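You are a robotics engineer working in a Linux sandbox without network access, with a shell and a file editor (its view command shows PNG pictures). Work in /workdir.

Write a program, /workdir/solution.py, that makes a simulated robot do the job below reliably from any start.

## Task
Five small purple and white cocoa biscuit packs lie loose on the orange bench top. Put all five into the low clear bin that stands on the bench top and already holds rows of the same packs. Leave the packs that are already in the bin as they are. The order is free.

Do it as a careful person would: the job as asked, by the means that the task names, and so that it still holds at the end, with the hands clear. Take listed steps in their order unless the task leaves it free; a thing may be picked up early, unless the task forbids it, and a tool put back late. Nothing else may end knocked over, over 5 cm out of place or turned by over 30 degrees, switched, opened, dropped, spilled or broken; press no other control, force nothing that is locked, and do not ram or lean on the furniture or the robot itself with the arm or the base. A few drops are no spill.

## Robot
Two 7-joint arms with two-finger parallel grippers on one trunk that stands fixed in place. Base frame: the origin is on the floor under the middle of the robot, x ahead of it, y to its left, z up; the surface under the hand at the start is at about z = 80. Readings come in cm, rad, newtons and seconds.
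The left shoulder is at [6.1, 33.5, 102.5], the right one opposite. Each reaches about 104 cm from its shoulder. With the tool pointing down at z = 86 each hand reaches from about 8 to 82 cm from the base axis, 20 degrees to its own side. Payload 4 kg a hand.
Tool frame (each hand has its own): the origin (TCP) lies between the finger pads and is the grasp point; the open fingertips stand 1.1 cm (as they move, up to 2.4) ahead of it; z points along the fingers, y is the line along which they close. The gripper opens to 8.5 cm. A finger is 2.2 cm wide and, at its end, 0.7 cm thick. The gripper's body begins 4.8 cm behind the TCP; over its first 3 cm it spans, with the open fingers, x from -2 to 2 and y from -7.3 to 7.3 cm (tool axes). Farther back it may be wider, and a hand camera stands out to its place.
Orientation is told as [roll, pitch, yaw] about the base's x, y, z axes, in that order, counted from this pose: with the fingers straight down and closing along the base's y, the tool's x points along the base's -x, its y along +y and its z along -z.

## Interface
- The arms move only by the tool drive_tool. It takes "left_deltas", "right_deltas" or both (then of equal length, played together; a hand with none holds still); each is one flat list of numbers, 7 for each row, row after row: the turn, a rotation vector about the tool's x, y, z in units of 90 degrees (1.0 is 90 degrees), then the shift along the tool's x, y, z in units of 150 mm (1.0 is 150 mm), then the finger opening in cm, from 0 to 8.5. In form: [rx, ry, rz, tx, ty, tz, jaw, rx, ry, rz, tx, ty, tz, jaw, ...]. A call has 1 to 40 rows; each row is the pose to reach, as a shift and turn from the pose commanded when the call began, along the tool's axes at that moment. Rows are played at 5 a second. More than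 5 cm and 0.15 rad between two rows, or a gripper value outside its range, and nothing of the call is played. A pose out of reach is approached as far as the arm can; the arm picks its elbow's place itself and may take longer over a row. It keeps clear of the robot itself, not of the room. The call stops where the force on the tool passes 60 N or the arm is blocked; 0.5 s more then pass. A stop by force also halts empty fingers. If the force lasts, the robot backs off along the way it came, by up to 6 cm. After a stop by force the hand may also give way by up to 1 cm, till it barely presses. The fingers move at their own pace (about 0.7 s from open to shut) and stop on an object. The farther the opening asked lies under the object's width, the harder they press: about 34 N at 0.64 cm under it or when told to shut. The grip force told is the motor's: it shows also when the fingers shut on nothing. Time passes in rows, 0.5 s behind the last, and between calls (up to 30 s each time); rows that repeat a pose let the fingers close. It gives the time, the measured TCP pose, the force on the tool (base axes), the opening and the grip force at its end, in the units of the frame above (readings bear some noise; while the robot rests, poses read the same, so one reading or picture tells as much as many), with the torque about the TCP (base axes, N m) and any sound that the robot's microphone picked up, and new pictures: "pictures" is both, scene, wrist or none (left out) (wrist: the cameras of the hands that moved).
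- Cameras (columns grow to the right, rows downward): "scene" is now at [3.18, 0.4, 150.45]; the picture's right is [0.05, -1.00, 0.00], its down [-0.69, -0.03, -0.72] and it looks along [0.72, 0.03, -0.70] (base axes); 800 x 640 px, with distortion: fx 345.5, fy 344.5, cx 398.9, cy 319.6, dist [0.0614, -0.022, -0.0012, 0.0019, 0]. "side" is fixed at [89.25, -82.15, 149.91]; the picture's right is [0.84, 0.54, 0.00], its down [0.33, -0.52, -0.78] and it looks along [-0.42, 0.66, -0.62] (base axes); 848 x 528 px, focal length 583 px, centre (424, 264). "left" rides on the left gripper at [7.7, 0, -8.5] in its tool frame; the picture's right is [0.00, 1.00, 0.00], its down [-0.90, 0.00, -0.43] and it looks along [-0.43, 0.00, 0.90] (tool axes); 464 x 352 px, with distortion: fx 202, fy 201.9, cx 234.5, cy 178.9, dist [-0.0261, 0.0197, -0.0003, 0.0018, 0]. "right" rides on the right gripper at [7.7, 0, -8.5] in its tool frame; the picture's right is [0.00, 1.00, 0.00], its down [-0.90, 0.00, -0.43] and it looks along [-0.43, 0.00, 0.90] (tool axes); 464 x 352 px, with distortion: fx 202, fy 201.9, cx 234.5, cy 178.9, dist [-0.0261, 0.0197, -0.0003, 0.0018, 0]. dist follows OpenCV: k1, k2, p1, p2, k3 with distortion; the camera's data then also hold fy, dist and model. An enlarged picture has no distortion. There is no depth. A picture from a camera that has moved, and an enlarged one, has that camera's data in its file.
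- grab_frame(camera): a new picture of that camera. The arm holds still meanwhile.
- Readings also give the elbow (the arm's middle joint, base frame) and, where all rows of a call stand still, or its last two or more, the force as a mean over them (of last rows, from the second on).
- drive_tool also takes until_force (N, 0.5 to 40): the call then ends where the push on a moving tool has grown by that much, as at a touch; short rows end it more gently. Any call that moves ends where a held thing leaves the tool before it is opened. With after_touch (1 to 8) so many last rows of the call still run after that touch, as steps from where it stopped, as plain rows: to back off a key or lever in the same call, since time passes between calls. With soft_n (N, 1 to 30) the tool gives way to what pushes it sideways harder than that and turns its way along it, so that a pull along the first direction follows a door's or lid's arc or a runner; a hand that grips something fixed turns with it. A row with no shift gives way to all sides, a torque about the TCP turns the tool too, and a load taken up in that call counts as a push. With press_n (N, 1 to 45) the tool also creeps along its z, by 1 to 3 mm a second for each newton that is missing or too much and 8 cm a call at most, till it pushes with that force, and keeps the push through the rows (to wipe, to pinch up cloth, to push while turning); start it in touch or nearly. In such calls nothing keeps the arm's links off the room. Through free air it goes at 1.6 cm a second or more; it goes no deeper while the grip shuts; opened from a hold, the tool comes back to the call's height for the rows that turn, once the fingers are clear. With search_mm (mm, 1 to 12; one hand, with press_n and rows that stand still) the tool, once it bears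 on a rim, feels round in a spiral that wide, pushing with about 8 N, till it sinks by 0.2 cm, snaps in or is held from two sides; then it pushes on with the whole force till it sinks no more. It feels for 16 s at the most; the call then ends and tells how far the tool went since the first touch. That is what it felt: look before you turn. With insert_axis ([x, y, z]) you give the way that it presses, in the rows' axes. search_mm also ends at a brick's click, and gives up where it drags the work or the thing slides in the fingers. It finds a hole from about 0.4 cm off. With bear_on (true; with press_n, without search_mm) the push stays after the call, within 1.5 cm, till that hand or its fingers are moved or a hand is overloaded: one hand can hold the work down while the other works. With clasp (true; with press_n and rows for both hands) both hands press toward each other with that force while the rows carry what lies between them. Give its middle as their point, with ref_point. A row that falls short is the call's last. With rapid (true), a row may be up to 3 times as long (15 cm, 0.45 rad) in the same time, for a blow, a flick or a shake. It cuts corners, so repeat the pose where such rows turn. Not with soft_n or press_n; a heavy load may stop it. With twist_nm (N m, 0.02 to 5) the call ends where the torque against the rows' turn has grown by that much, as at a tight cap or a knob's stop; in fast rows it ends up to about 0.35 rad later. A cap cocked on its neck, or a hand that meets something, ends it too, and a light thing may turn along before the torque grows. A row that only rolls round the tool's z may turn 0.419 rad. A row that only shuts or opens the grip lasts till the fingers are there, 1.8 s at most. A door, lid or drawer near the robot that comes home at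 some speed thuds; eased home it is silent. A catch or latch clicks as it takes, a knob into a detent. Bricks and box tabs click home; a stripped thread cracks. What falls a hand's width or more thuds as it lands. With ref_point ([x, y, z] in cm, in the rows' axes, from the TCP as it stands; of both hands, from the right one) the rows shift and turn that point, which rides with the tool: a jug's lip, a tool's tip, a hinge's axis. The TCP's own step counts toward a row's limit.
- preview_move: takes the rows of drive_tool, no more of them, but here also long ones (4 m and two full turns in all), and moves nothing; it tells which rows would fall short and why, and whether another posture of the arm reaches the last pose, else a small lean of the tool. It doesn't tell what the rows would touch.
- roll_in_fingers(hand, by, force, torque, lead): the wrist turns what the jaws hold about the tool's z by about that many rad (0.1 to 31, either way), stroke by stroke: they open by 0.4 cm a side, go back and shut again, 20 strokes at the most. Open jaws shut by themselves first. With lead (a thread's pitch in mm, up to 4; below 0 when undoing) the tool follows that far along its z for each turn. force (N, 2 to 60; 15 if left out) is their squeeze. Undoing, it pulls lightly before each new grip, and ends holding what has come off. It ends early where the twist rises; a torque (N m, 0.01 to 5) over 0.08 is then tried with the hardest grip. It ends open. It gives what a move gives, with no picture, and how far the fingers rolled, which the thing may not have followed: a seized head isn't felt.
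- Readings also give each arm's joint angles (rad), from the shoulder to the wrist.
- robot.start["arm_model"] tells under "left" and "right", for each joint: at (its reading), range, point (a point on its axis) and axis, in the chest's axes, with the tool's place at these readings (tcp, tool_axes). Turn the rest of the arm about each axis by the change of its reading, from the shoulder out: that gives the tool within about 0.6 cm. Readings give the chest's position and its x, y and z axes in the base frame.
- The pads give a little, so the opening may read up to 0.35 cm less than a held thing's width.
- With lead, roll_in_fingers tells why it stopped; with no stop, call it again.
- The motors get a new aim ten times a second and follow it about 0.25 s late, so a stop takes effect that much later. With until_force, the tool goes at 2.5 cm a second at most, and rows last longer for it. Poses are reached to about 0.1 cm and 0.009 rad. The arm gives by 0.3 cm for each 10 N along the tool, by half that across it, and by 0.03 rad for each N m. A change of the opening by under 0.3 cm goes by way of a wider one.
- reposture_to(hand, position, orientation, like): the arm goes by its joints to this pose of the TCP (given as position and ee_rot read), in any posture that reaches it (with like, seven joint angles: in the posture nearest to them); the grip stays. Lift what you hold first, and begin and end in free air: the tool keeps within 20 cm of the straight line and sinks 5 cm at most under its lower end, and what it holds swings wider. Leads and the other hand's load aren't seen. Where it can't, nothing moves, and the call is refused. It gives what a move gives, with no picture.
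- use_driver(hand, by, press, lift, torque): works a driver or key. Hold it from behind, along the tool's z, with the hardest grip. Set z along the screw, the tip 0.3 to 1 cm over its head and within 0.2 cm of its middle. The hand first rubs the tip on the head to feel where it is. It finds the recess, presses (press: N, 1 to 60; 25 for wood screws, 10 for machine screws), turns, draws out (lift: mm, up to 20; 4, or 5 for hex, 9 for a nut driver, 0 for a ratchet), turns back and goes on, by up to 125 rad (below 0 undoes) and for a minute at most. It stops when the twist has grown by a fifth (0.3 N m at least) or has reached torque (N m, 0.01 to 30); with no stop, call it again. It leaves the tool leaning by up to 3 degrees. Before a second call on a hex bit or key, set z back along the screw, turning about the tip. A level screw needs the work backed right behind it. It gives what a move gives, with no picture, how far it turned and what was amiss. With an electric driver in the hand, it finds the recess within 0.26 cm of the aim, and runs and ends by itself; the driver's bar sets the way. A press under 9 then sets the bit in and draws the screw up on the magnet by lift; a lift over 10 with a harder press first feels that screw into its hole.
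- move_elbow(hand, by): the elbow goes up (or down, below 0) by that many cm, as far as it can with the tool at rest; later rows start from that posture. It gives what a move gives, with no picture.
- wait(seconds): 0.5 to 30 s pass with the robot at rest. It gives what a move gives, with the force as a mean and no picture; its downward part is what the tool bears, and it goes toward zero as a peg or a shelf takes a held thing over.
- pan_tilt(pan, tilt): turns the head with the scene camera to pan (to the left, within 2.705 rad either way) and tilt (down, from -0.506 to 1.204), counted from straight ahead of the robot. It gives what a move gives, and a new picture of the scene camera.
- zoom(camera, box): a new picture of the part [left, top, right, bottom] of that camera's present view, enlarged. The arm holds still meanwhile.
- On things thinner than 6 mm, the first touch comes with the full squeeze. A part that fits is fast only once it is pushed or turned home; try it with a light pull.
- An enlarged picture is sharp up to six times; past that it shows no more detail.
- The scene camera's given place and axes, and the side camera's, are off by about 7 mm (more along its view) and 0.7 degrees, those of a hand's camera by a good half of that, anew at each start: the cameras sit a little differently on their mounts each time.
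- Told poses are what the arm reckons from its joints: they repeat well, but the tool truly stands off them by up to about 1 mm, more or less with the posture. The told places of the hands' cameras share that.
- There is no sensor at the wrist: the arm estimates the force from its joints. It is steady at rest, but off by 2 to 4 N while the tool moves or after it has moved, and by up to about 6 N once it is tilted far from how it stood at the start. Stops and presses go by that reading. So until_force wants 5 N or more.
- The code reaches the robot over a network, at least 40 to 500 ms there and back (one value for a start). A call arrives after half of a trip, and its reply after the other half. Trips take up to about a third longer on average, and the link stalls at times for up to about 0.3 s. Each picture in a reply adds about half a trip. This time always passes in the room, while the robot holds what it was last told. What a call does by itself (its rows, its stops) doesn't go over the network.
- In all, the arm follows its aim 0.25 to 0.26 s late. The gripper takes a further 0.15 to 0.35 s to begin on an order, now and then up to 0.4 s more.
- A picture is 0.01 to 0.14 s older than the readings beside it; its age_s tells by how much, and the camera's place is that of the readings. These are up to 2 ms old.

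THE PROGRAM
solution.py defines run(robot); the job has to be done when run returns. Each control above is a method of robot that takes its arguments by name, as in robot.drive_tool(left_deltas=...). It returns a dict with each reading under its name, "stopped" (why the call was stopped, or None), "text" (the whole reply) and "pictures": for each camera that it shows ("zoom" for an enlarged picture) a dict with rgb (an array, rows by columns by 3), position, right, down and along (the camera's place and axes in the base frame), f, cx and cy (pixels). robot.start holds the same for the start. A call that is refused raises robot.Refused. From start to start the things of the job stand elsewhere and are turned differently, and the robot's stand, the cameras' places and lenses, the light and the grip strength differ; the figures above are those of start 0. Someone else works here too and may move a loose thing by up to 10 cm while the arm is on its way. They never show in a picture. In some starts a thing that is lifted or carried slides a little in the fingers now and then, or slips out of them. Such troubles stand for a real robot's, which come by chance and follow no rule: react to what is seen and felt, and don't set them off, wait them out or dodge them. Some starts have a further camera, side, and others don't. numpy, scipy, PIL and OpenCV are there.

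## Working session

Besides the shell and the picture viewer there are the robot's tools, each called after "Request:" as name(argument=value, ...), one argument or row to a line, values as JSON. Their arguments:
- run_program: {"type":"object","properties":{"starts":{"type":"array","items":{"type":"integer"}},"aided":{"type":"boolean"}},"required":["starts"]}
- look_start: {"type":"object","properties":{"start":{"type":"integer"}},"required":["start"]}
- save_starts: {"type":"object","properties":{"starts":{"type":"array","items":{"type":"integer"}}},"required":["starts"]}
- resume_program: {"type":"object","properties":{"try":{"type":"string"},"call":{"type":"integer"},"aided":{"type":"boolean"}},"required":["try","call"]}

Start 0 reads:
clock: 0.0
left_position: [43.37, 15.23, 114.16]
left_ee_rot: [0.0, 0.0, 0.0]
left_wrist_force: [0.0, 0.0, 0.0]
left_ft_torque: [0.0, 0.0, 0.0]
left_width: 8.51
left_finger_force: 0.2
left_joint angles: [0.101, 0.276, -0.483, 1.262, 0.127, 1.634, 2.581]
left_elbow: [17.21, 32.5, 143.1]
right_position: [43.79, -14.2, 110.59]
right_ee_rot: [0.002, 0.0, -0.002]
right_wrist_force: [0.0, 0.0, 0.0]
right_ft_torque: [0.0, 0.0, 0.0]
right_width: 8.51
right_finger_force: 0.0
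right_joint angles: [0.017, 0.319, -0.637, 1.346, 0.188, 1.534, 2.505]
right_elbow: [18.91, -33.4, 142.49]
chest position: [-0.01, 0.01, 102.49]
chest axes: [[1.0, 0.0, 0.0], [0.0, 1.0, 0.0], [0.0, 0.0, 1.0]]
head pan, tilt: [0.045, 0.77]
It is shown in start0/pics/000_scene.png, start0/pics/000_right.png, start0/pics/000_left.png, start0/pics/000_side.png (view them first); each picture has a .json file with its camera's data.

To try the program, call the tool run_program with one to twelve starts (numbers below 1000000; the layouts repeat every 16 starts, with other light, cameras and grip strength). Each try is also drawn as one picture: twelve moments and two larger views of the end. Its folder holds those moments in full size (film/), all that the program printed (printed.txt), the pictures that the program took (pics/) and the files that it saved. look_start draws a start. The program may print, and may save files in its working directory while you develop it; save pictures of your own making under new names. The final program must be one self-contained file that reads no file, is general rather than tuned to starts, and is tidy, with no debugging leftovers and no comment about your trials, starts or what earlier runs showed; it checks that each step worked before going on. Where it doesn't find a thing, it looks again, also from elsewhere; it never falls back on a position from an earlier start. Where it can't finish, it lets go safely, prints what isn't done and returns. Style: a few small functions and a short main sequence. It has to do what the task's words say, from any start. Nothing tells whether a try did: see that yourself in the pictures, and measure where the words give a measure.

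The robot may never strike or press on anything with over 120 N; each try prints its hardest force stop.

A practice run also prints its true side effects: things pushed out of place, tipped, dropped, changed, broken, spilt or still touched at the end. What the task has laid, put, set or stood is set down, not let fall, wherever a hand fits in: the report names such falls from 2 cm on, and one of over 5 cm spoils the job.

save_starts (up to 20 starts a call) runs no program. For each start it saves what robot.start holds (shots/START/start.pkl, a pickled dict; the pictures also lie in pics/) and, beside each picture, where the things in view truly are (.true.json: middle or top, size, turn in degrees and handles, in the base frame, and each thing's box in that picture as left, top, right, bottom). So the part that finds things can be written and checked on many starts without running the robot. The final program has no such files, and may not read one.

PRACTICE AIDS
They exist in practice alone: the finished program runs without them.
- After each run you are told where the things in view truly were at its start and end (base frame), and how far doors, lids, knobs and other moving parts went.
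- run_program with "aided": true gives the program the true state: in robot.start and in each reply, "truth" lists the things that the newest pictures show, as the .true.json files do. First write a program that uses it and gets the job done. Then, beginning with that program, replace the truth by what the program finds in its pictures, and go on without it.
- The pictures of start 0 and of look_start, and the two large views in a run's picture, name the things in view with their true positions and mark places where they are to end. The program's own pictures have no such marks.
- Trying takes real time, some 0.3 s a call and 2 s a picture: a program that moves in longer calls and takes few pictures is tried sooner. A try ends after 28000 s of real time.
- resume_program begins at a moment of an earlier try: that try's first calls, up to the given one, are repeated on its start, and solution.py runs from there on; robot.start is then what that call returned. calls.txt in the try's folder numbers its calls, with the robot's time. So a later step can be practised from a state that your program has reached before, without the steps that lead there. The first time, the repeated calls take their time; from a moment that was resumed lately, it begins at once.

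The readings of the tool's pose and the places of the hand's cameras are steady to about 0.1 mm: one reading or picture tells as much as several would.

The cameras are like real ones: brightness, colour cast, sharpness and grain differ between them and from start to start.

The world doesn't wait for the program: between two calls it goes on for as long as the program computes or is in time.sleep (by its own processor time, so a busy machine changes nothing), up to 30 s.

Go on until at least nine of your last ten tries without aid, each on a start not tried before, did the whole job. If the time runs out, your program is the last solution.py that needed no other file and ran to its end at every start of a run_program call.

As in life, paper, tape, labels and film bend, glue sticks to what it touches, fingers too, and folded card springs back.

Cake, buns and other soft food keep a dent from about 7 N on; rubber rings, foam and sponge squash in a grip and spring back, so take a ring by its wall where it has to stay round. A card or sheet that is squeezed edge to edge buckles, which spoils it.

```bash
cd /workdir; ls -laR . | head -50; cat start0/pics/*.json; nproc; free -g; python3 -c "import cv2, scipy, numpy, sys; print(cv2.__version__, scipy.__version__, numpy.__version__, sys.version)"
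```

```text
.:
total 16
drwxr-xr-x  4 agent agent 4096 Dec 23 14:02 .
drwxr-xr-x 22 root  root  4096 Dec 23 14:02 ..
drwxr-xr-x  2 agent agent 4096 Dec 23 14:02 pics
drwxr-xr-x  3 agent agent 4096 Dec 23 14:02 start0

./pics:
total 8
drwxr-xr-x 2 agent agent 4096 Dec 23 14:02 .
drwxr-xr-x 4 agent agent 4096 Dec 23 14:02 ..

./start0:
total 12
drwxr-xr-x 3 agent agent 4096 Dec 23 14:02 .
drwxr-xr-x 4 agent agent 4096 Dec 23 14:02 ..
drwxr-xr-x 2 agent agent 4096 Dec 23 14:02 pics

./start0/pics:
total 1960
drwxr-xr-x 2 agent agent   4096 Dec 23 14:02 .
drwxr-xr-x 3 agent agent   4096 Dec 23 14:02 ..
-rw-r--r-- 1 agent agent    274 Jan  1  1970 000_left.json
-rw-r--r-- 1 agent agent 262348 Jan  1  1970 000_left.png
-rw-r--r-- 1 agent agent    274 Jan  1  1970 000_right.json
-rw-r--r-- 1 agent agent 275076 Jan  1  1970 000_right.png
-rw-r--r-- 1 agent agent    269 Jan  1  1970 000_scene.json
-rw-r--r-- 1 agent agent 822021 Jan  1  1970 000_scene.png
-rw-r--r-- 1 agent agent    196 Jan  1  1970 000_side.json
-rw-r--r-- 1 agent agent 610402 Jan  1  1970 000_side.png
{"position": [35.72, 15.26, 122.55], "right": [0.0018, 1.0, -0.0006], "down": [0.9019, -0.0014, 0.4318], "along": [0.4318, -0.0013, -0.9019], "f": 202.0, "cx": 234.5, "cy": 178.9, "fy": 201.9, "dist": [-0.0261, 0.0197, -0.0003, 0.0018, 0], "model": "radial", "age_s": 0.024}{"position": [36.08, -14.12, 119.06], "right": [0.0028, 1.0, 0.0003], "down": [0.9016, -0.0027, 0.4326], "along": [0.4326, -0.0009, -0.9016], "f": 202.0, "cx": 234.5, "cy": 178.9, "fy": 201.9, "dist": [-0.0261, 0.0197, -0.0003, 0.0018, 0], "model": "radial", "age_s": 0.044}{"position": [3.18, 0.4, 150.45], "right": [0.0451, -0.999, 0.0], "down": [-0.695, -0.0314, -0.7183], "along": [0.7176, 0.0324, -0.6957], "f": 345.5, "cx": 398.9, "cy": 319.6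, "fy": 344.5, "dist": [0.0614, -0.022, -0.0012, 0.0019, 0], "model": "radial", "age_s": 0.026}{"position": [89.25, -82.15, 149.91], "right": [0.8425, 0.5388, 0.0], "down": [0.3345, -0.5231, -0.7839], "along": [-0.4223, 0.6604, -0.6209], "f": 583.2, "cx": 424.0, "cy": 264.0, "age_s": 0.038}2
               total        used        free      shared  buff/cache   available
Mem:               3           0           3           0           0           3
Swap:              0           0           0
4.12.0 1.16.1 2.3.5 3.13.15 (main, Aug  5 2026, 12:25:43) [GCC 15.3.0]
```

View /workdir/start0/pics/000_scene.png

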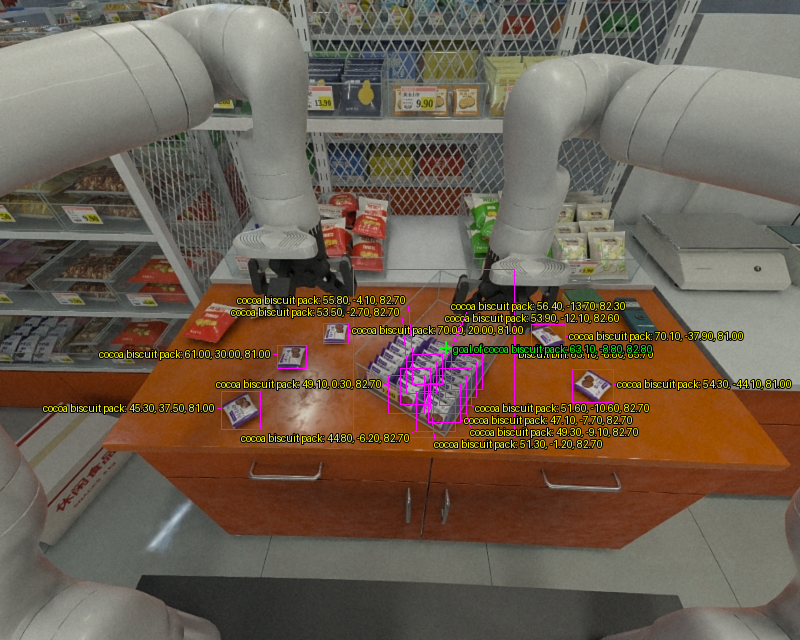

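View /workdir/start0/pics/000_right.png

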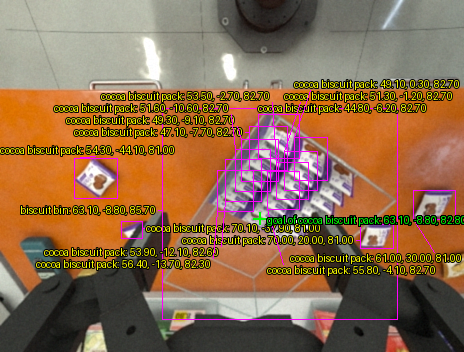

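View /workdir/start0/pics/000_left.png

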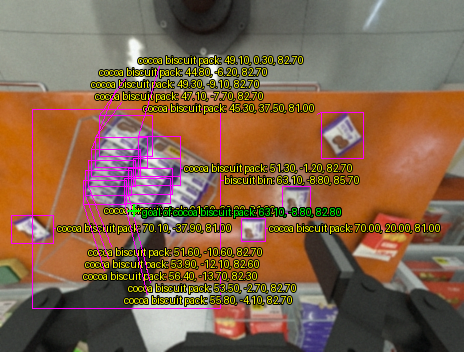

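View /workdir/start0/pics/000_side.png

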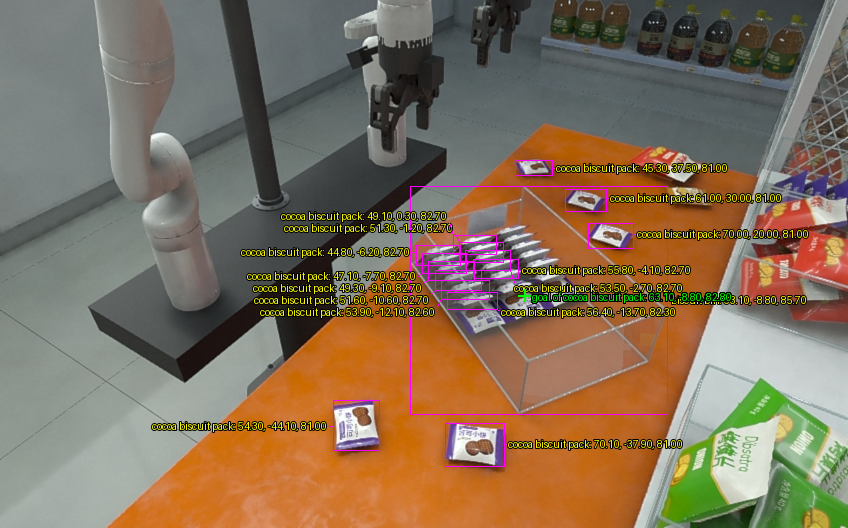

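Request:
save_starts(
  starts=[0,1,2,3,4,5,6,7,8,9,10,11,12,13,14,15],
)

```text
shots/0: start.pkl, pics/000_scene.true.json, pics/000_right.true.json, pics/000_left.true.json, pics/000_side.true.json
shots/1: start.pkl, pics/000_scene.true.json, pics/000_right.true.json, pics/000_left.true.json, pics/000_side.true.json
shots/2: start.pkl, pics/000_scene.true.json, pics/000_right.true.json, pics/000_left.true.json, pics/000_side.true.json
shots/3: start.pkl, pics/000_scene.true.json, pics/000_right.true.json, pics/000_left.true.json, pics/000_side.true.json
shots/4: start.pkl, pics/000_scene.true.json, pics/000_right.true.json, pics/000_left.true.json, pics/000_side.true.json
shots/5: start.pkl, pics/000_scene.true.json, pics/000_right.true.json, pics/000_left.true.json, pics/000_side.true.json
shots/6: start.pkl, pics/000_scene.true.json, pics/000_right.true.json, pics/000_left.true.json, pics/000_side.true.json
shots/7: start.pkl, pics/000_scene.true.json, pics/000_right.true.json, pics/000_left.true.json, pics/000_side.true.json
shots/8: start.pkl, pics/000_scene.true.json, pics/000_right.true.json, pics/000_left.true.json, pics/000_side.true.json
shots/9: start.pkl, pics/000_scene.true.json, pics/000_right.true.json, pics/000_left.true.json, pics/000_side.true.json
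shots/10: start.pkl, pics/000_scene.true.json, pics/000_right.true.json, pics/000_left.true.json, pics/000_side.true.json
shots/11: start.pkl, pics/000_scene.true.json, pics/000_right.true.json, pics/000_left.true.json, pics/000_side.true.json
shots/12: start.pkl, pics/000_scene.true.json, pics/000_right.true.json, pics/000_left.true.json, pics/000_side.true.json
shots/13: start.pkl, pics/000_scene.true.json, pics/000_right.true.json, pics/000_left.true.json, pics/000_side.true.json
shots/14: start.pkl, pics/000_scene.true.json, pics/000_right.true.json, pics/000_left.true.json, pics/000_side.true.json
shots/15: start.pkl, pics/000_scene.true.json, pics/000_right.true.json, pics/000_left.true.json, pics/000_side.true.json
```

```bash
cd /workdir; ls -R shots/0; cat shots/0/pics/000_scene.true.json; echo; python3 -c "
import pickle
s=pickle.load(open('shots/0/start.pkl','rb'))
for k,v in s.items():
    if k=='pictures':
        for c,p in v.items(): print(c,{a:(b if a!='rgb' else (b.shape,b.dtype)) for a,b in p.items()})
    else: print(k,repr(v))
"
```

```text
shots/0:
pics
start.pkl

shots/0/pics:
000_left.json
000_left.png
000_left.true.json
000_right.json
000_right.png
000_right.true.json
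000_scene.json
000_scene.png
000_scene.true.json
000_side.json
000_side.png
000_side.true.json
{"time_s": 0.0, "things": [{"name": "cocoa biscuit pack", "centre": [70.1, -37.9, 81.0], "size": [5.8, 7.6, 2.1], "yaw": -66.0, "tilt": 0, "foot_top_z": [80.0, 82.1], "box": [531, 324, 565, 348]}, {"name": "biscuit bin", "centre": [63.1, -8.8, 85.7], "size": [24.3, 39.0, 11.5], "yaw": -123.0, "tilt": 0, "foot_top_z": [80.0, 91.5], "box": [353, 269, 514, 437]}, {"name": "cocoa biscuit pack", "centre": [70.0, 20.0, 81.0], "size": [5.8, 7.6, 2.1], "yaw": -90.0, "tilt": 0, "foot_top_z": [80.0, 82.1], "box": [323, 323, 348, 343]}, {"name": "cocoa biscuit pack", "centre": [61.0, 30.0, 81.0], "size": [5.8, 7.6, 2.1], "yaw": -90.0, "tilt": 0, "foot_top_z": [80.0, 82.1], "box": [277, 345, 306, 368]}, {"name": "cocoa biscuit pack", "centre": [45.3, 37.5, 81.0], "size": [5.8, 7.6, 2.1], "yaw": -49.0, "tilt": 0, "foot_top_z": [80.0, 82.1], "box": [221, 391, 260, 429]}, {"name": "cocoa biscuit pack", "centre": [54.3, -44.1, 81.0], "size": [5.8, 7.6, 2.1], "yaw": 43.0, "tilt": 0, "foot_top_z": [80.0, 82.1], "box": [572, 369, 613, 402]}, {"name": "cocoa biscuit pack", "centre": [47.1, -7.7, 82.7], "size": [5.8, 7.6, 2.1], "yaw": 147.0, "tilt": 52, "foot_top_z": [79.8, 85.7], "box": [428, 383, 460, 422]}, {"name": "cocoa biscuit pack", "centre": [49.3, -9.1, 82.7], "size": [5.8, 7.6, 2.1], "yaw": 147.0, "tilt": 52, "foot_top_z": [79.8, 85.7], "box": [433, 375, 466, 413]}, {"name": "cocoa biscuit pack", "centre": [44.8, -6.2, 82.7], "size": [5.8, 7.6, 2.1], "yaw": 147.0, "tilt": 52, "foot_top_z": [79.8, 85.7], "box": [416, 391, 455, 431]}, {"name": "cocoa biscuit pack", "centre": [51.6, -10.6, 82.7], "size": [5.8, 7.6, 2.1], "yaw": 147.0, "tilt": 50, "foot_top_z": [79.8, 85.6], "box": [439, 368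, 471, 405]}, {"name": "cocoa biscuit pack", "centre": [53.9, -12.1, 82.6], "size": [5.8, 7.6, 2.1], "yaw": 147.0, "tilt": 47, "foot_top_z": [79.7, 85.4], "box": [445, 361, 476, 397]}, {"name": "cocoa biscuit pack", "centre": [56.4, -13.7, 82.3], "size": [5.8, 7.6, 2.1], "yaw": 147.0, "tilt": 39, "foot_top_z": [79.6, 84.9], "box": [451, 354, 482, 389]}, {"name": "cocoa biscuit pack", "centre": [51.3, -1.2, 82.7], "size": [5.8, 7.6, 2.1], "yaw": 147.0, "tilt": 52, "foot_top_z": [79.8, 85.7], "box": [400, 368, 430, 404]}, {"name": "cocoa biscuit pack", "centre": [53.5, -2.7, 82.7], "size": [5.8, 7.6, 2.1], "yaw": 147.0, "tilt": 52, "foot_top_z": [79.8, 85.7], "box": [406, 361, 436, 393]}, {"name": "cocoa biscuit pack", "centre": [49.1, 0.3, 82.7], "size": [5.8, 7.6, 2.1], "yaw": 147.0, "tilt": 52, "foot_top_z": [79.8, 85.7], "box": [388, 375, 424, 413]}, {"name": "cocoa biscuit pack", "centre": [55.8, -4.1, 82.7], "size": [5.8, 7.6, 2.1], "yaw": 147.0, "tilt": 50, "foot_top_z": [79.8, 85.6], "box": [412, 354, 442, 384]}]}
stopped None
text 'clock: 0.0\nleft_position: [43.37, 15.23, 114.16]\nleft_ee_rot: [0.0, 0.0, 0.0]\nleft_wrist_force: [0.0, 0.0, 0.0]\nleft_ft_torque: [0.0, 0.0, 0.0]\nleft_width: 8.51\nleft_finger_force: 0.2\nleft_joint angles: [0.101, 0.276, -0.483, 1.262, 0.127, 1.634, 2.581]\nleft_elbow: [17.21, 32.5, 143.1]\nright_position: [43.79, -14.2, 110.59]\nright_ee_rot: [0.002, 0.0, -0.002]\nright_wrist_force: [0.0, 0.0, 0.0]\nright_ft_torque: [0.0, 0.0, 0.0]\nright_width: 8.51\nright_finger_force: 0.0\nright_joint angles: [0.017, 0.319, -0.637, 1.346, 0.188, 1.534, 2.505]\nright_elbow: [18.91, -33.4, 142.49]\nchest position: [-0.01, 0.01, 102.49]\nchest axes: [[1.0, 0.0, 0.0], [0.0, 1.0, 0.0], [0.0, 0.0, 1.0]]\nhead pan, tilt: [0.045, 0.77]'
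clock 0.0
left_position [43.37, 15.23, 114.16]
left_ee_rot [0.0, 0.0, 0.0]
left_wrist_force [0.0, 0.0, 0.0]
left_ft_torque [0.0, 0.0, 0.0]
left_width 8.51
left_finger_force 0.2
left_joint angles [0.101, 0.276, -0.483, 1.262, 0.127, 1.634, 2.581]
left_elbow [17.21, 32.5, 143.1]
right_position [43.79, -14.2, 110.59]
right_ee_rot [0.002, 0.0, -0.002]
right_wrist_force [0.0, 0.0, 0.0]
right_ft_torque [0.0, 0.0, 0.0]
right_width 8.51
right_finger_force 0.0
right_joint angles [0.017, 0.319, -0.637, 1.346, 0.188, 1.534, 2.505]
right_elbow [18.91, -33.4, 142.49]
chest position [-0.01, 0.01, 102.49]
chest axes [[1.0, 0.0, 0.0], [0.0, 1.0, 0.0], [0.0, 0.0, 1.0]]
head pan, tilt [0.045, 0.77]
scene {'position': array([  3.18,   0.4 , 150.45]), 'right': array([ 0.0451, -0.999 ,  0.    ]), 'down': array([-0.695 , -0.0314, -0.7183]), 'along': array([ 0.7176,  0.0324, -0.6957]), 'f': 345.5, 'cx': 398.9, 'cy': 319.6, 'fy': 344.5, 'dist': array([ 0.0614, -0.022 , -0.0012,  0.0019,  0.    ]), 'model': 'radial', 'age_s': 0.026, 'rgb': ((640, 800, 3), dtype('uint8'))}
right {'position': array([ 36.08, -14.12, 119.06]), 'right': array([2.8e-03, 1.0e+00, 3.0e-04]), 'down': array([ 0.9016, -0.0027,  0.4326]), 'along': array([ 4.326e-01, -9.000e-04, -9.016e-01]), 'f': 202.0, 'cx': 234.5, 'cy': 178.9, 'fy': 201.9, 'dist': array([-0.0261,  0.0197, -0.0003,  0.0018,  0.    ]), 'model': 'radial', 'age_s': 0.044, 'rgb': ((352, 464, 3), dtype('uint8'))}
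left {'position': array([ 35.72,  15.26, 122.55]), 'right': array([ 1.8e-03,  1.0e+00, -6.0e-04]), 'down': array([ 0.9019, -0.0014,  0.4318]), 'along': array([ 0.4318, -0.0013, -0.9019]), 'f': 202.0, 'cx': 234.5, 'cy': 178.9, 'fy': 201.9, 'dist': array([-0.0261,  0.0197, -0.0003,  0.0018,  0.    ]), 'model': 'radial', 'age_s': 0.024, 'rgb': ((352, 464, 3), dtype('uint8'))}
side {'position': array([ 89.25, -82.15, 149.91]), 'right': array([0.8425, 0.5388, 0.    ]), 'down': array([ 0.3345, -0.5231, -0.7839]), 'along': array([-0.4223,  0.6604, -0.6209]), 'f': 583.2, 'cx': 424.0, 'cy': 264.0, 'age_s': 0.038, 'rgb': ((528, 848, 3), dtype('uint8'))}
arm_model {'left': {'at': [0.10088, 0.27541, -0.48311, 1.26205, 0.12671, 1.63398, 2.58152], 'range': [[-3.05433, 3.05433], [-2.19911, 2.19911], [-3.05433, 3.05433], [0.03491, 2.53073], [-3.05433, 3.05433], [-2.04204, 2.04204], [-3.05433, 3.05433]], 'point': [[6.0, 33.0, -12.84], [6.05, 33.53, 0.0], [11.81, 33.59, 20.24], [17.16, 32.48, 40.57], [34.44, 20.89, 41.96], [43.39, 15.26, 42.63], [43.38, 15.25, 25.88]], 'axis': [[0.0, 0.0, -1.0], [0.1007, 0.9949, 0.0], [0.2706, -0.0274, 0.9623], [0.534, 0.836, -0.1263], [0.8454, -0.5304, 0.0629], [0.5315, 0.8471, -0.0001], [-0.0003, 0.0, -1.0]], 'slides': [False, False, False, False, False, False, False], 'tcp': [43.37, 15.25, 11.68], 'tool_axes': [[-1.0, 0.0003, 0.0003], [0.0003, 1.0, 0.0], [-0.0003, 0.0, -1.0]]}, 'right': {'at': [0.01763, 0.32009, -0.63687, 1.34617, 0.1878, 1.53484, 2.50385], 'range': [[-3.05433, 3.05433], [-2.19911, 2.19911], [-3.05433, 3.05433], [0.03491, 2.53073], [-3.05433, 3.05433], [-2.04204, 2.04204], [-3.05433, 3.05433]], 'point': [[6.0, -33.0, -12.84], [6.01, -33.54, 0.0], [12.64, -34.06, 19.97], [18.89, -33.44, 40.06], [35.27, -20.55, 39.44], [43.78, -14.24, 39.07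], [43.77, -14.21, 22.33]], 'axis': [[0.0, 0.0, 1.0], [-0.0176, 0.9998, 0.0], [-0.3146, -0.0055, -0.9492], [-0.5786, 0.7939, 0.1871], [-0.8037, -0.594, 0.0351], [-0.5944, 0.8042, 0.0005], [-0.0004, -0.0009, 1.0]], 'slides': [False, False, False, False, False, False, False], 'tcp': [43.78, -14.2, 8.12], 'tool_axes': [[-1.0, 0.0012, -0.0004], [0.0012, 1.0, 0.0009], [0.0004, 0.0009, -1.0]]}}
```

```bash
cd /workdir; mkdir -p dev v; cat > dev/ov.py <<'E'
import pickle, json, numpy as np, cv2
for n in range(16):
    s=pickle.load(open(f'shots/{n}/start.pkl','rb'))
    print('==',n,s['left_position'],s['left_ee_rot'],s['right_position'],s['right_ee_rot'],s['head pan, tilt'],s['chest position'],list(s['pictures']))
    seen={}
    for c in s['pictures']:
        for t in json.load(open(f'shots/{n}/pics/000_{c}.true.json'))['things']:
            seen[(t['name'],tuple(t['centre']))]=t
    nb=0
    for t in seen.values():
        if t['tilt']>20 and t['name'].startswith('cocoa'): nb+=1; continue
        print('  ',t['name'],t['centre'],t['size'],t['yaw'],t['tilt'],t['foot_top_z'])
    print('   in bin',nb)
for k in range(4):
    ims=[cv2.imread(f'shots/{n}/pics/000_scene.png') for n in range(4*k,4*k+4)]
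    cv2.imwrite(f'v/sc{k}.png',np.vstack([np.hstack(ims[:2]),np.hstack(ims[2:])]))
E
python3 dev/ov.py
```

```text
== 0 [43.37, 15.23, 114.16] [0.0, 0.0, 0.0] [43.79, -14.2, 110.59] [0.002, 0.0, -0.002] [0.045, 0.77] [-0.01, 0.01, 102.49] ['scene', 'right', 'left', 'side']
   cocoa biscuit pack [70.1, -37.9, 81.0] [5.8, 7.6, 2.1] -66.0 0 [80.0, 82.1]
   biscuit bin [63.1, -8.8, 85.7] [24.3, 39.0, 11.5] -123.0 0 [80.0, 91.5]
   cocoa biscuit pack [70.0, 20.0, 81.0] [5.8, 7.6, 2.1] -90.0 0 [80.0, 82.1]
   cocoa biscuit pack [61.0, 30.0, 81.0] [5.8, 7.6, 2.1] -90.0 0 [80.0, 82.1]
   cocoa biscuit pack [45.3, 37.5, 81.0] [5.8, 7.6, 2.1] -49.0 0 [80.0, 82.1]
   cocoa biscuit pack [54.3, -44.1, 81.0] [5.8, 7.6, 2.1] 43.0 0 [80.0, 82.1]
   in bin 10
== 1 [34.37, 15.21, 120.22] [0.0, 0.0, -0.002] [32.18, -19.55, 120.56] [0.0, 0.0, 0.0] [-0.038, 0.906] [0.01, -0.01, 102.47] ['scene', 'right', 'left', 'side']
   cocoa biscuit pack [70.1, -42.0, 81.0] [5.8, 7.6, 2.1] -94.0 0 [80.0, 82.1]
   biscuit bin [70.1, -6.5, 85.7] [24.3, 39.0, 11.5] 89.0 0 [80.0, 91.5]
   cocoa biscuit pack [75.0, 15.0, 81.0] [5.8, 7.6, 2.1] -90.0 0 [80.0, 82.1]
   cocoa biscuit pack [66.0, 25.0, 81.0] [5.8, 7.6, 2.1] -90.0 0 [80.0, 82.1]
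   cocoa biscuit pack [50.0, 30.0, 81.0] [5.8, 7.6, 2.1] 115.0 0 [80.0, 82.1]
   cocoa biscuit pack [77.6, -54.1, 81.0] [5.8, 7.6, 2.1] -98.0 0 [80.0, 82.1]
   in bin 0
== 2 [41.12, 20.56, 113.87] [0.0, -0.002, 0.0] [33.07, -55.21, 115.95] [-0.004, 0.003, 0.002] [0.014, 1.011] [-0.01, 0.02, 102.49] ['scene', 'right', 'left', 'side']
   cocoa biscuit pack [77.7, -24.0, 81.0] [5.8, 7.6, 2.1] -18.0 0 [80.0, 82.1]
   biscuit bin [56.4, 3.7, 85.7] [24.3, 39.0, 11.5] 176.0 0 [80.0, 91.5]
   cocoa biscuit pack [75.0, 20.0, 81.0] [5.8, 7.6, 2.1] -90.0 0 [80.0, 82.1]
   cocoa biscuit pack [66.0, 30.0, 81.0] [5.8, 7.6, 2.1] -90.0 0 [80.0, 82.1]
   cocoa biscuit pack [69.5, 40.6, 81.0] [5.8, 7.6, 2.1] 97.0 0 [80.0, 82.1]
   cocoa biscuit pack [77.2, -41.4, 81.0] [5.8, 7.6, 2.1] -89.0 0 [80.0, 82.1]
   in bin 10
== 3 [34.75, 14.17, 118.09] [0.0, 0.002, 0.0] [31.09, -57.38, 115.64] [0.0, 0.0, 0.0] [-0.14, 0.869] [0.0, 0.01, 102.49] ['scene', 'right', 'left', 'side']
   cocoa biscuit pack [73.8, -48.0, 81.0] [5.8, 7.6, 2.1] -179.0 0 [80.0, 82.1]
   biscuit bin [57.0, 1.4, 85.7] [24.3, 39.0, 11.5] -86.0 0 [80.0, 91.5]
   cocoa biscuit pack [75.0, 20.0, 81.0] [5.8, 7.6, 2.1] -90.0 0 [80.0, 82.1]
   cocoa biscuit pack [66.0, 30.0, 81.0] [5.8, 7.6, 2.1] -90.0 0 [80.0, 82.1]
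   cocoa biscuit pack [52.1, 21.2, 81.0] [5.8, 7.6, 2.1] -53.0 0 [80.0, 82.1]
   cocoa biscuit pack [67.2, -29.6, 81.0] [5.8, 7.6, 2.1] -46.0 0 [80.0, 82.1]
   in bin 10
== 4 [34.94, 14.14, 116.6] [0.0, 0.0, -0.002] [33.82, -16.49, 121.05] [0.002, -0.002, -0.003] [-0.192, 0.824] [0.0, 0.0, 102.47] ['scene', 'right', 'left', 'side']
   cocoa biscuit pack [45.7, -55.3, 81.0] [5.8, 7.6, 2.1] 165.0 0 [80.0, 82.1]
   biscuit bin [71.6, -11.3, 85.7] [24.3, 39.0, 11.5] -114.0 0 [80.0, 91.5]
   cocoa biscuit pack [75.0, 15.0, 81.0] [5.8, 7.6, 2.1] -90.0 0 [80.0, 82.1]
   cocoa biscuit pack [66.0, 25.0, 81.0] [5.8, 7.6, 2.1] -90.0 0 [80.0, 82.1]
   cocoa biscuit pack [52.6, 30.8, 81.0] [5.8, 7.6, 2.1] -63.0 0 [80.0, 82.1]
   cocoa biscuit pack [75.5, -43.1, 81.0] [5.8, 7.6, 2.1] 82.0 0 [80.0, 82.1]
   in bin 4
== 5 [35.42, 12.67, 119.06] [0.0, 0.0, 0.0] [42.57, -17.43, 115.42] [0.0, 0.0, 0.0] [-0.094, 0.775] [-0.0, 0.0, 102.48] ['scene', 'right', 'left', 'side']
   cocoa biscuit pack [46.7, -26.3, 81.0] [5.8, 7.6, 2.1] 43.0 0 [80.0, 82.1]
   biscuit bin [59.3, -1.0, 85.7] [24.3, 39.0, 11.5] -85.0 0 [80.0, 91.5]
   cocoa biscuit pack [70.0, 20.0, 81.0] [5.8, 7.6, 2.1] -90.0 0 [80.0, 82.1]
   cocoa biscuit pack [61.0, 30.0, 81.0] [5.8, 7.6, 2.1] -90.0 0 [80.0, 82.1]
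   cocoa biscuit pack [54.8, 41.6, 81.0] [5.8, 7.6, 2.1] -92.0 0 [80.0, 82.1]
   cocoa biscuit pack [63.0, -49.1, 81.0] [5.8, 7.6, 2.1] -176.0 0 [80.0, 82.1]
   in bin 10
== 6 [34.63, 14.73, 117.33] [0.0, 0.0, 0.0] [40.38, -22.1, 115.84] [0.002, 0.0, -0.002] [-0.061, 0.791] [0.01, -0.01, 102.48] ['scene', 'right', 'left', 'side']
   cocoa biscuit pack [70.8, -34.6, 81.0] [5.8, 7.6, 2.1] 127.0 0 [80.0, 82.1]
   biscuit bin [73.4, -13.6, 85.7] [24.3, 39.0, 11.5] -87.0 0 [80.0, 91.5]
   cocoa biscuit pack [75.0, 15.0, 81.0] [5.8, 7.6, 2.1] -90.0 0 [80.0, 82.1]
   cocoa biscuit pack [66.0, 25.0, 81.0] [5.8, 7.6, 2.1] -90.0 0 [80.0, 82.1]
   cocoa biscuit pack [56.3, 36.4, 81.0] [5.8, 7.6, 2.1] 81.0 0 [80.0, 82.1]
   cocoa biscuit pack [75.4, -46.2, 81.0] [5.8, 7.6, 2.1] 165.0 0 [80.0, 82.1]
   in bin 10
== 7 [35.39, 12.76, 115.87] [0.0, 0.0, 0.0] [40.74, -21.26, 115.52] [0.0, 0.0, 0.0] [0.052, 0.983] [0.0, 0.0, 102.5] ['scene', 'right', 'left', 'side']
   cocoa biscuit pack [51.2, -42.4, 81.0] [5.8, 7.6, 2.1] 85.0 0 [80.0, 82.1]
   biscuit bin [60.8, -6.2, 85.7] [24.3, 39.0, 11.5] -116.0 0 [80.0, 91.5]
   cocoa biscuit pack [75.0, 20.0, 81.0] [5.8, 7.6, 2.1] -90.0 0 [80.0, 82.1]
   cocoa biscuit pack [66.0, 30.0, 81.0] [5.8, 7.6, 2.1] -90.0 0 [80.0, 82.1]
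   cocoa biscuit pack [47.5, 19.9, 81.0] [5.8, 7.6, 2.1] -168.0 0 [80.0, 82.1]
   cocoa biscuit pack [70.8, -40.1, 81.0] [5.8, 7.6, 2.1] 164.0 0 [80.0, 82.1]
   in bin 10
== 8 [37.07, 27.21, 118.11] [0.0, 0.0, 0.0] [45.26, -59.8, 110.67] [0.0, -0.002, -0.002] [0.127, 0.827] [-0.0, 0.0, 102.48] ['scene', 'right', 'left', 'side']
   cocoa biscuit pack [60.6, -22.0, 81.0] [5.8, 7.6, 2.1] 24.0 0 [80.0, 82.1]
   biscuit bin [59.4, 2.9, 85.7] [24.3, 39.0, 11.5] -92.0 0 [80.0, 91.5]
   cocoa biscuit pack [70.0, 25.0, 81.0] [5.8, 7.6, 2.1] -90.0 0 [80.0, 82.1]
   cocoa biscuit pack [61.0, 35.0, 81.0] [5.8, 7.6, 2.1] -90.0 0 [80.0, 82.1]
   cocoa biscuit pack [56.7, 45.5, 81.0] [5.8, 7.6, 2.1] -63.0 0 [80.0, 82.1]
   cocoa biscuit pack [79.5, -26.2, 81.0] [5.8, 7.6, 2.1] 93.0 0 [80.0, 82.1]Traceback (most recent call last):
  File "/workdir/dev/ov.py", line 11, in <module>
    if t['tilt']>20 and t['name'].startswith('cocoa'): nb+=1; continue
       ~^^^^^^^^
KeyError: 'tilt'
```

View /workdir/v/sc0.png

```text
The path /workdir/v/sc0.png does not exist. Please provide a valid path.
```

```bash
cd /workdir; sed -i "s/if t\['tilt'\]>20/if 'tilt' not in t: print('  ?',t); continue\n        if t['tilt']>20/" dev/ov.py; python3 dev/ov.py | sed -n '/== 8/,$p'
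```

```text
== 8 [37.07, 27.21, 118.11] [0.0, 0.0, 0.0] [45.26, -59.8, 110.67] [0.0, -0.002, -0.002] [0.127, 0.827] [-0.0, 0.0, 102.48] ['scene', 'right', 'left', 'side']
   cocoa biscuit pack [60.6, -22.0, 81.0] [5.8, 7.6, 2.1] 24.0 0 [80.0, 82.1]
   biscuit bin [59.4, 2.9, 85.7] [24.3, 39.0, 11.5] -92.0 0 [80.0, 91.5]
   cocoa biscuit pack [70.0, 25.0, 81.0] [5.8, 7.6, 2.1] -90.0 0 [80.0, 82.1]
   cocoa biscuit pack [61.0, 35.0, 81.0] [5.8, 7.6, 2.1] -90.0 0 [80.0, 82.1]
   cocoa biscuit pack [56.7, 45.5, 81.0] [5.8, 7.6, 2.1] -63.0 0 [80.0, 82.1]
   cocoa biscuit pack [79.5, -26.2, 81.0] [5.8, 7.6, 2.1] 93.0 0 [80.0, 82.1]
  ? {'name': 'scan key', 'centre': [76.5, -59.0, 82.9], 'handles': [[76.5, -59.0, 83.1]], 'moves': 'slides', 'axis': [0.0, 0.0, -1.0], 'now': -0.0, 'shut_open': [0.0, 0.2]}
   price checker [78.0, -59.0, 81.4] [5.8, 15.0, 2.8] -90.0 0 [80.0, 82.8]
   in bin 8
== 9 [42.31, 17.92, 115.16] [0.0, 0.002, 0.0] [33.35, -17.41, 121.63] [0.0, 0.0, 0.0] [-0.072, 0.81] [0.0, 0.0, 102.5] ['scene', 'right', 'left', 'side']
   cocoa biscuit pack [58.4, -47.0, 81.0] [5.8, 7.6, 2.1] 56.0 0 [80.0, 82.1]
   biscuit bin [70.7, -9.6, 85.7] [24.3, 39.0, 11.5] 101.0 0 [80.0, 91.5]
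   cocoa biscuit pack [80.0, 20.0, 81.0] [5.8, 7.6, 2.1] -90.0 0 [80.0, 82.1]
   cocoa biscuit pack [71.0, 30.0, 81.0] [5.8, 7.6, 2.1] -90.0 0 [80.0, 82.1]
   cocoa biscuit pack [52.4, 23.7, 81.0] [5.8, 7.6, 2.1] 42.0 0 [80.0, 82.1]
   cocoa biscuit pack [84.8, -44.9, 81.0] [5.8, 7.6, 2.1] 104.0 0 [80.0, 82.1]
   in bin 0
== 10 [40.9, 21.15, 117.14] [-0.001, 0.002, -0.002] [34.53, -14.86, 120.33] [0.002, 0.0, 0.0] [0.148, 0.894] [-0.0, 0.0, 102.48] ['scene', 'right', 'left', 'side']
   cocoa biscuit pack [65.3, -26.1, 81.0] [5.8, 7.6, 2.1] -99.0 0 [80.0, 82.1]
   biscuit bin [68.2, -6.0, 85.7] [24.3, 39.0, 11.5] -84.0 0 [80.0, 91.5]
   cocoa biscuit pack [70.0, 20.0, 81.0] [5.8, 7.6, 2.1] -90.0 0 [80.0, 82.1]
   cocoa biscuit pack [61.0, 30.0, 81.0] [5.8, 7.6, 2.1] -90.0 0 [80.0, 82.1]
   cocoa biscuit pack [74.0, 33.3, 81.0] [5.8, 7.6, 2.1] -104.0 0 [80.0, 82.1]
   cocoa biscuit pack [68.6, -36.3, 81.0] [5.8, 7.6, 2.1] -87.0 0 [80.0, 82.1]
   in bin 10
== 11 [44.01, 13.54, 113.5] [0.0, 0.0, 0.002] [41.48, -19.89, 114.33] [0.0, -0.002, -0.002] [0.124, 0.756] [-0.01, 0.0, 102.48] ['scene', 'right', 'left', 'side']
   cocoa biscuit pack [58.8, -31.7, 81.0] [5.8, 7.6, 2.1] 20.0 0 [80.0, 82.1]
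   biscuit bin [61.1, -9.7, 85.7] [24.3, 39.0, 11.5] -77.0 0 [80.0, 91.5]
   cocoa biscuit pack [70.0, 20.0, 81.0] [5.8, 7.6, 2.1] -90.0 0 [80.0, 82.1]
   cocoa biscuit pack [61.0, 30.0, 81.0] [5.8, 7.6, 2.1] -90.0 0 [80.0, 82.1]
   cocoa biscuit pack [57.1, 14.9, 81.0] [5.8, 7.6, 2.1] 157.0 0 [80.0, 82.1]
   cocoa biscuit pack [85.3, -41.8, 81.0] [5.8, 7.6, 2.1] -88.0 0 [80.0, 82.1]
   in bin 10
== 12 [42.07, 18.45, 114.66] [0.0, 0.0, 0.0] [34.81, -14.36, 116.46] [0.001, -0.002, -0.005] [-0.201, 0.984] [-0.01, 0.01, 102.49] ['scene', 'right', 'left', 'side']
   cocoa biscuit pack [42.8, -28.7, 81.0] [5.8, 7.6, 2.1] -157.0 0 [80.0, 82.1]
   biscuit bin [55.7, -1.4, 85.7] [24.3, 39.0, 11.5] -86.0 0 [80.0, 91.5]
   cocoa biscuit pack [70.0, 25.0, 81.0] [5.8, 7.6, 2.1] -90.0 0 [80.0, 82.1]
   cocoa biscuit pack [61.0, 35.0, 81.0] [5.8, 7.6, 2.1] -90.0 0 [80.0, 82.1]
   cocoa biscuit pack [49.1, 27.9, 81.0] [5.8, 7.6, 2.1] 65.0 0 [80.0, 82.1]
   cocoa biscuit pack [84.5, -28.7, 81.0] [5.8, 7.6, 2.1] 138.0 0 [80.0, 82.1]
   in bin 10
== 13 [33.49, 16.99, 118.7] [0.0, 0.0, -0.002] [34.8, -14.26, 116.04] [0.002, 0.0, -0.002] [-0.033, 0.824] [0.01, 0.0, 102.47] ['scene', 'right', 'left', 'side']
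   cocoa biscuit pack [47.3, -29.2, 81.0] [5.8, 7.6, 2.1] -141.0 0 [80.0, 82.1]
   biscuit bin [73.4, -6.3, 85.7] [24.3, 39.0, 11.5] 103.0 0 [80.0, 91.5]
   cocoa biscuit pack [75.0, 25.0, 81.0] [5.8, 7.6, 2.1] -90.0 0 [80.0, 82.1]
   cocoa biscuit pack [66.0, 35.0, 81.0] [5.8, 7.6, 2.1] -90.0 0 [80.0, 82.1]
   cocoa biscuit pack [53.8, 38.0, 81.0] [5.8, 7.6, 2.1] -9.0 0 [80.0, 82.1]
   cocoa biscuit pack [74.4, -35.9, 81.0] [5.8, 7.6, 2.1] -112.0 0 [80.0, 82.1]
   in bin 0
== 14 [35.74, 11.86, 117.13] [0.002, 0.0, 0.002] [43.69, -14.3, 113.78] [0.0, 0.0, 0.0] [-0.023, 0.951] [-0.02, 0.01, 102.48] ['scene', 'right', 'left', 'side']
   cocoa biscuit pack [44.9, -45.9, 81.0] [5.8, 7.6, 2.1] 105.0 0 [80.0, 82.1]
   biscuit bin [53.2, -10.8, 85.7] [24.3, 39.0, 11.5] -95.0 0 [80.0, 91.5]
   cocoa biscuit pack [70.0, 20.0, 81.0] [5.8, 7.6, 2.1] -90.0 0 [80.0, 82.1]
   cocoa biscuit pack [61.0, 30.0, 81.0] [5.8, 7.6, 2.1] -90.0 0 [80.0, 82.1]
   cocoa biscuit pack [47.4, 41.7, 81.0] [5.8, 7.6, 2.1] -114.0 0 [80.0, 82.1]
   cocoa biscuit pack [62.6, -31.4, 81.0] [5.8, 7.6, 2.1] 162.0 0 [80.0, 82.1]
   in bin 10
== 15 [34.81, 14.23, 117.16] [0.0, 0.0, 0.0] [42.31, -18.01, 115.28] [0.0, 0.0, 0.0] [-0.103, 0.819] [0.02, 0.01, 102.48] ['scene', 'right', 'left', 'side']
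   cocoa biscuit pack [62.9, -22.1, 81.0] [5.8, 7.6, 2.1] -96.0 0 [80.0, 82.1]
   biscuit bin [71.0, -1.0, 85.7] [24.3, 39.0, 11.5] -90.0 0 [80.0, 91.5]
   cocoa biscuit pack [80.0, 25.0, 81.0] [5.8, 7.6, 2.1] -90.0 0 [80.0, 82.1]
   cocoa biscuit pack [71.0, 35.0, 81.0] [5.8, 7.6, 2.1] -90.0 0 [80.0, 82.1]
   cocoa biscuit pack [57.3, 27.1, 81.0] [5.8, 7.6, 2.1] 53.0 0 [80.0, 82.1]
   cocoa biscuit pack [81.6, -46.2, 81.0] [5.8, 7.6, 2.1] -174.0 0 [80.0, 82.1]
   in bin 10
```

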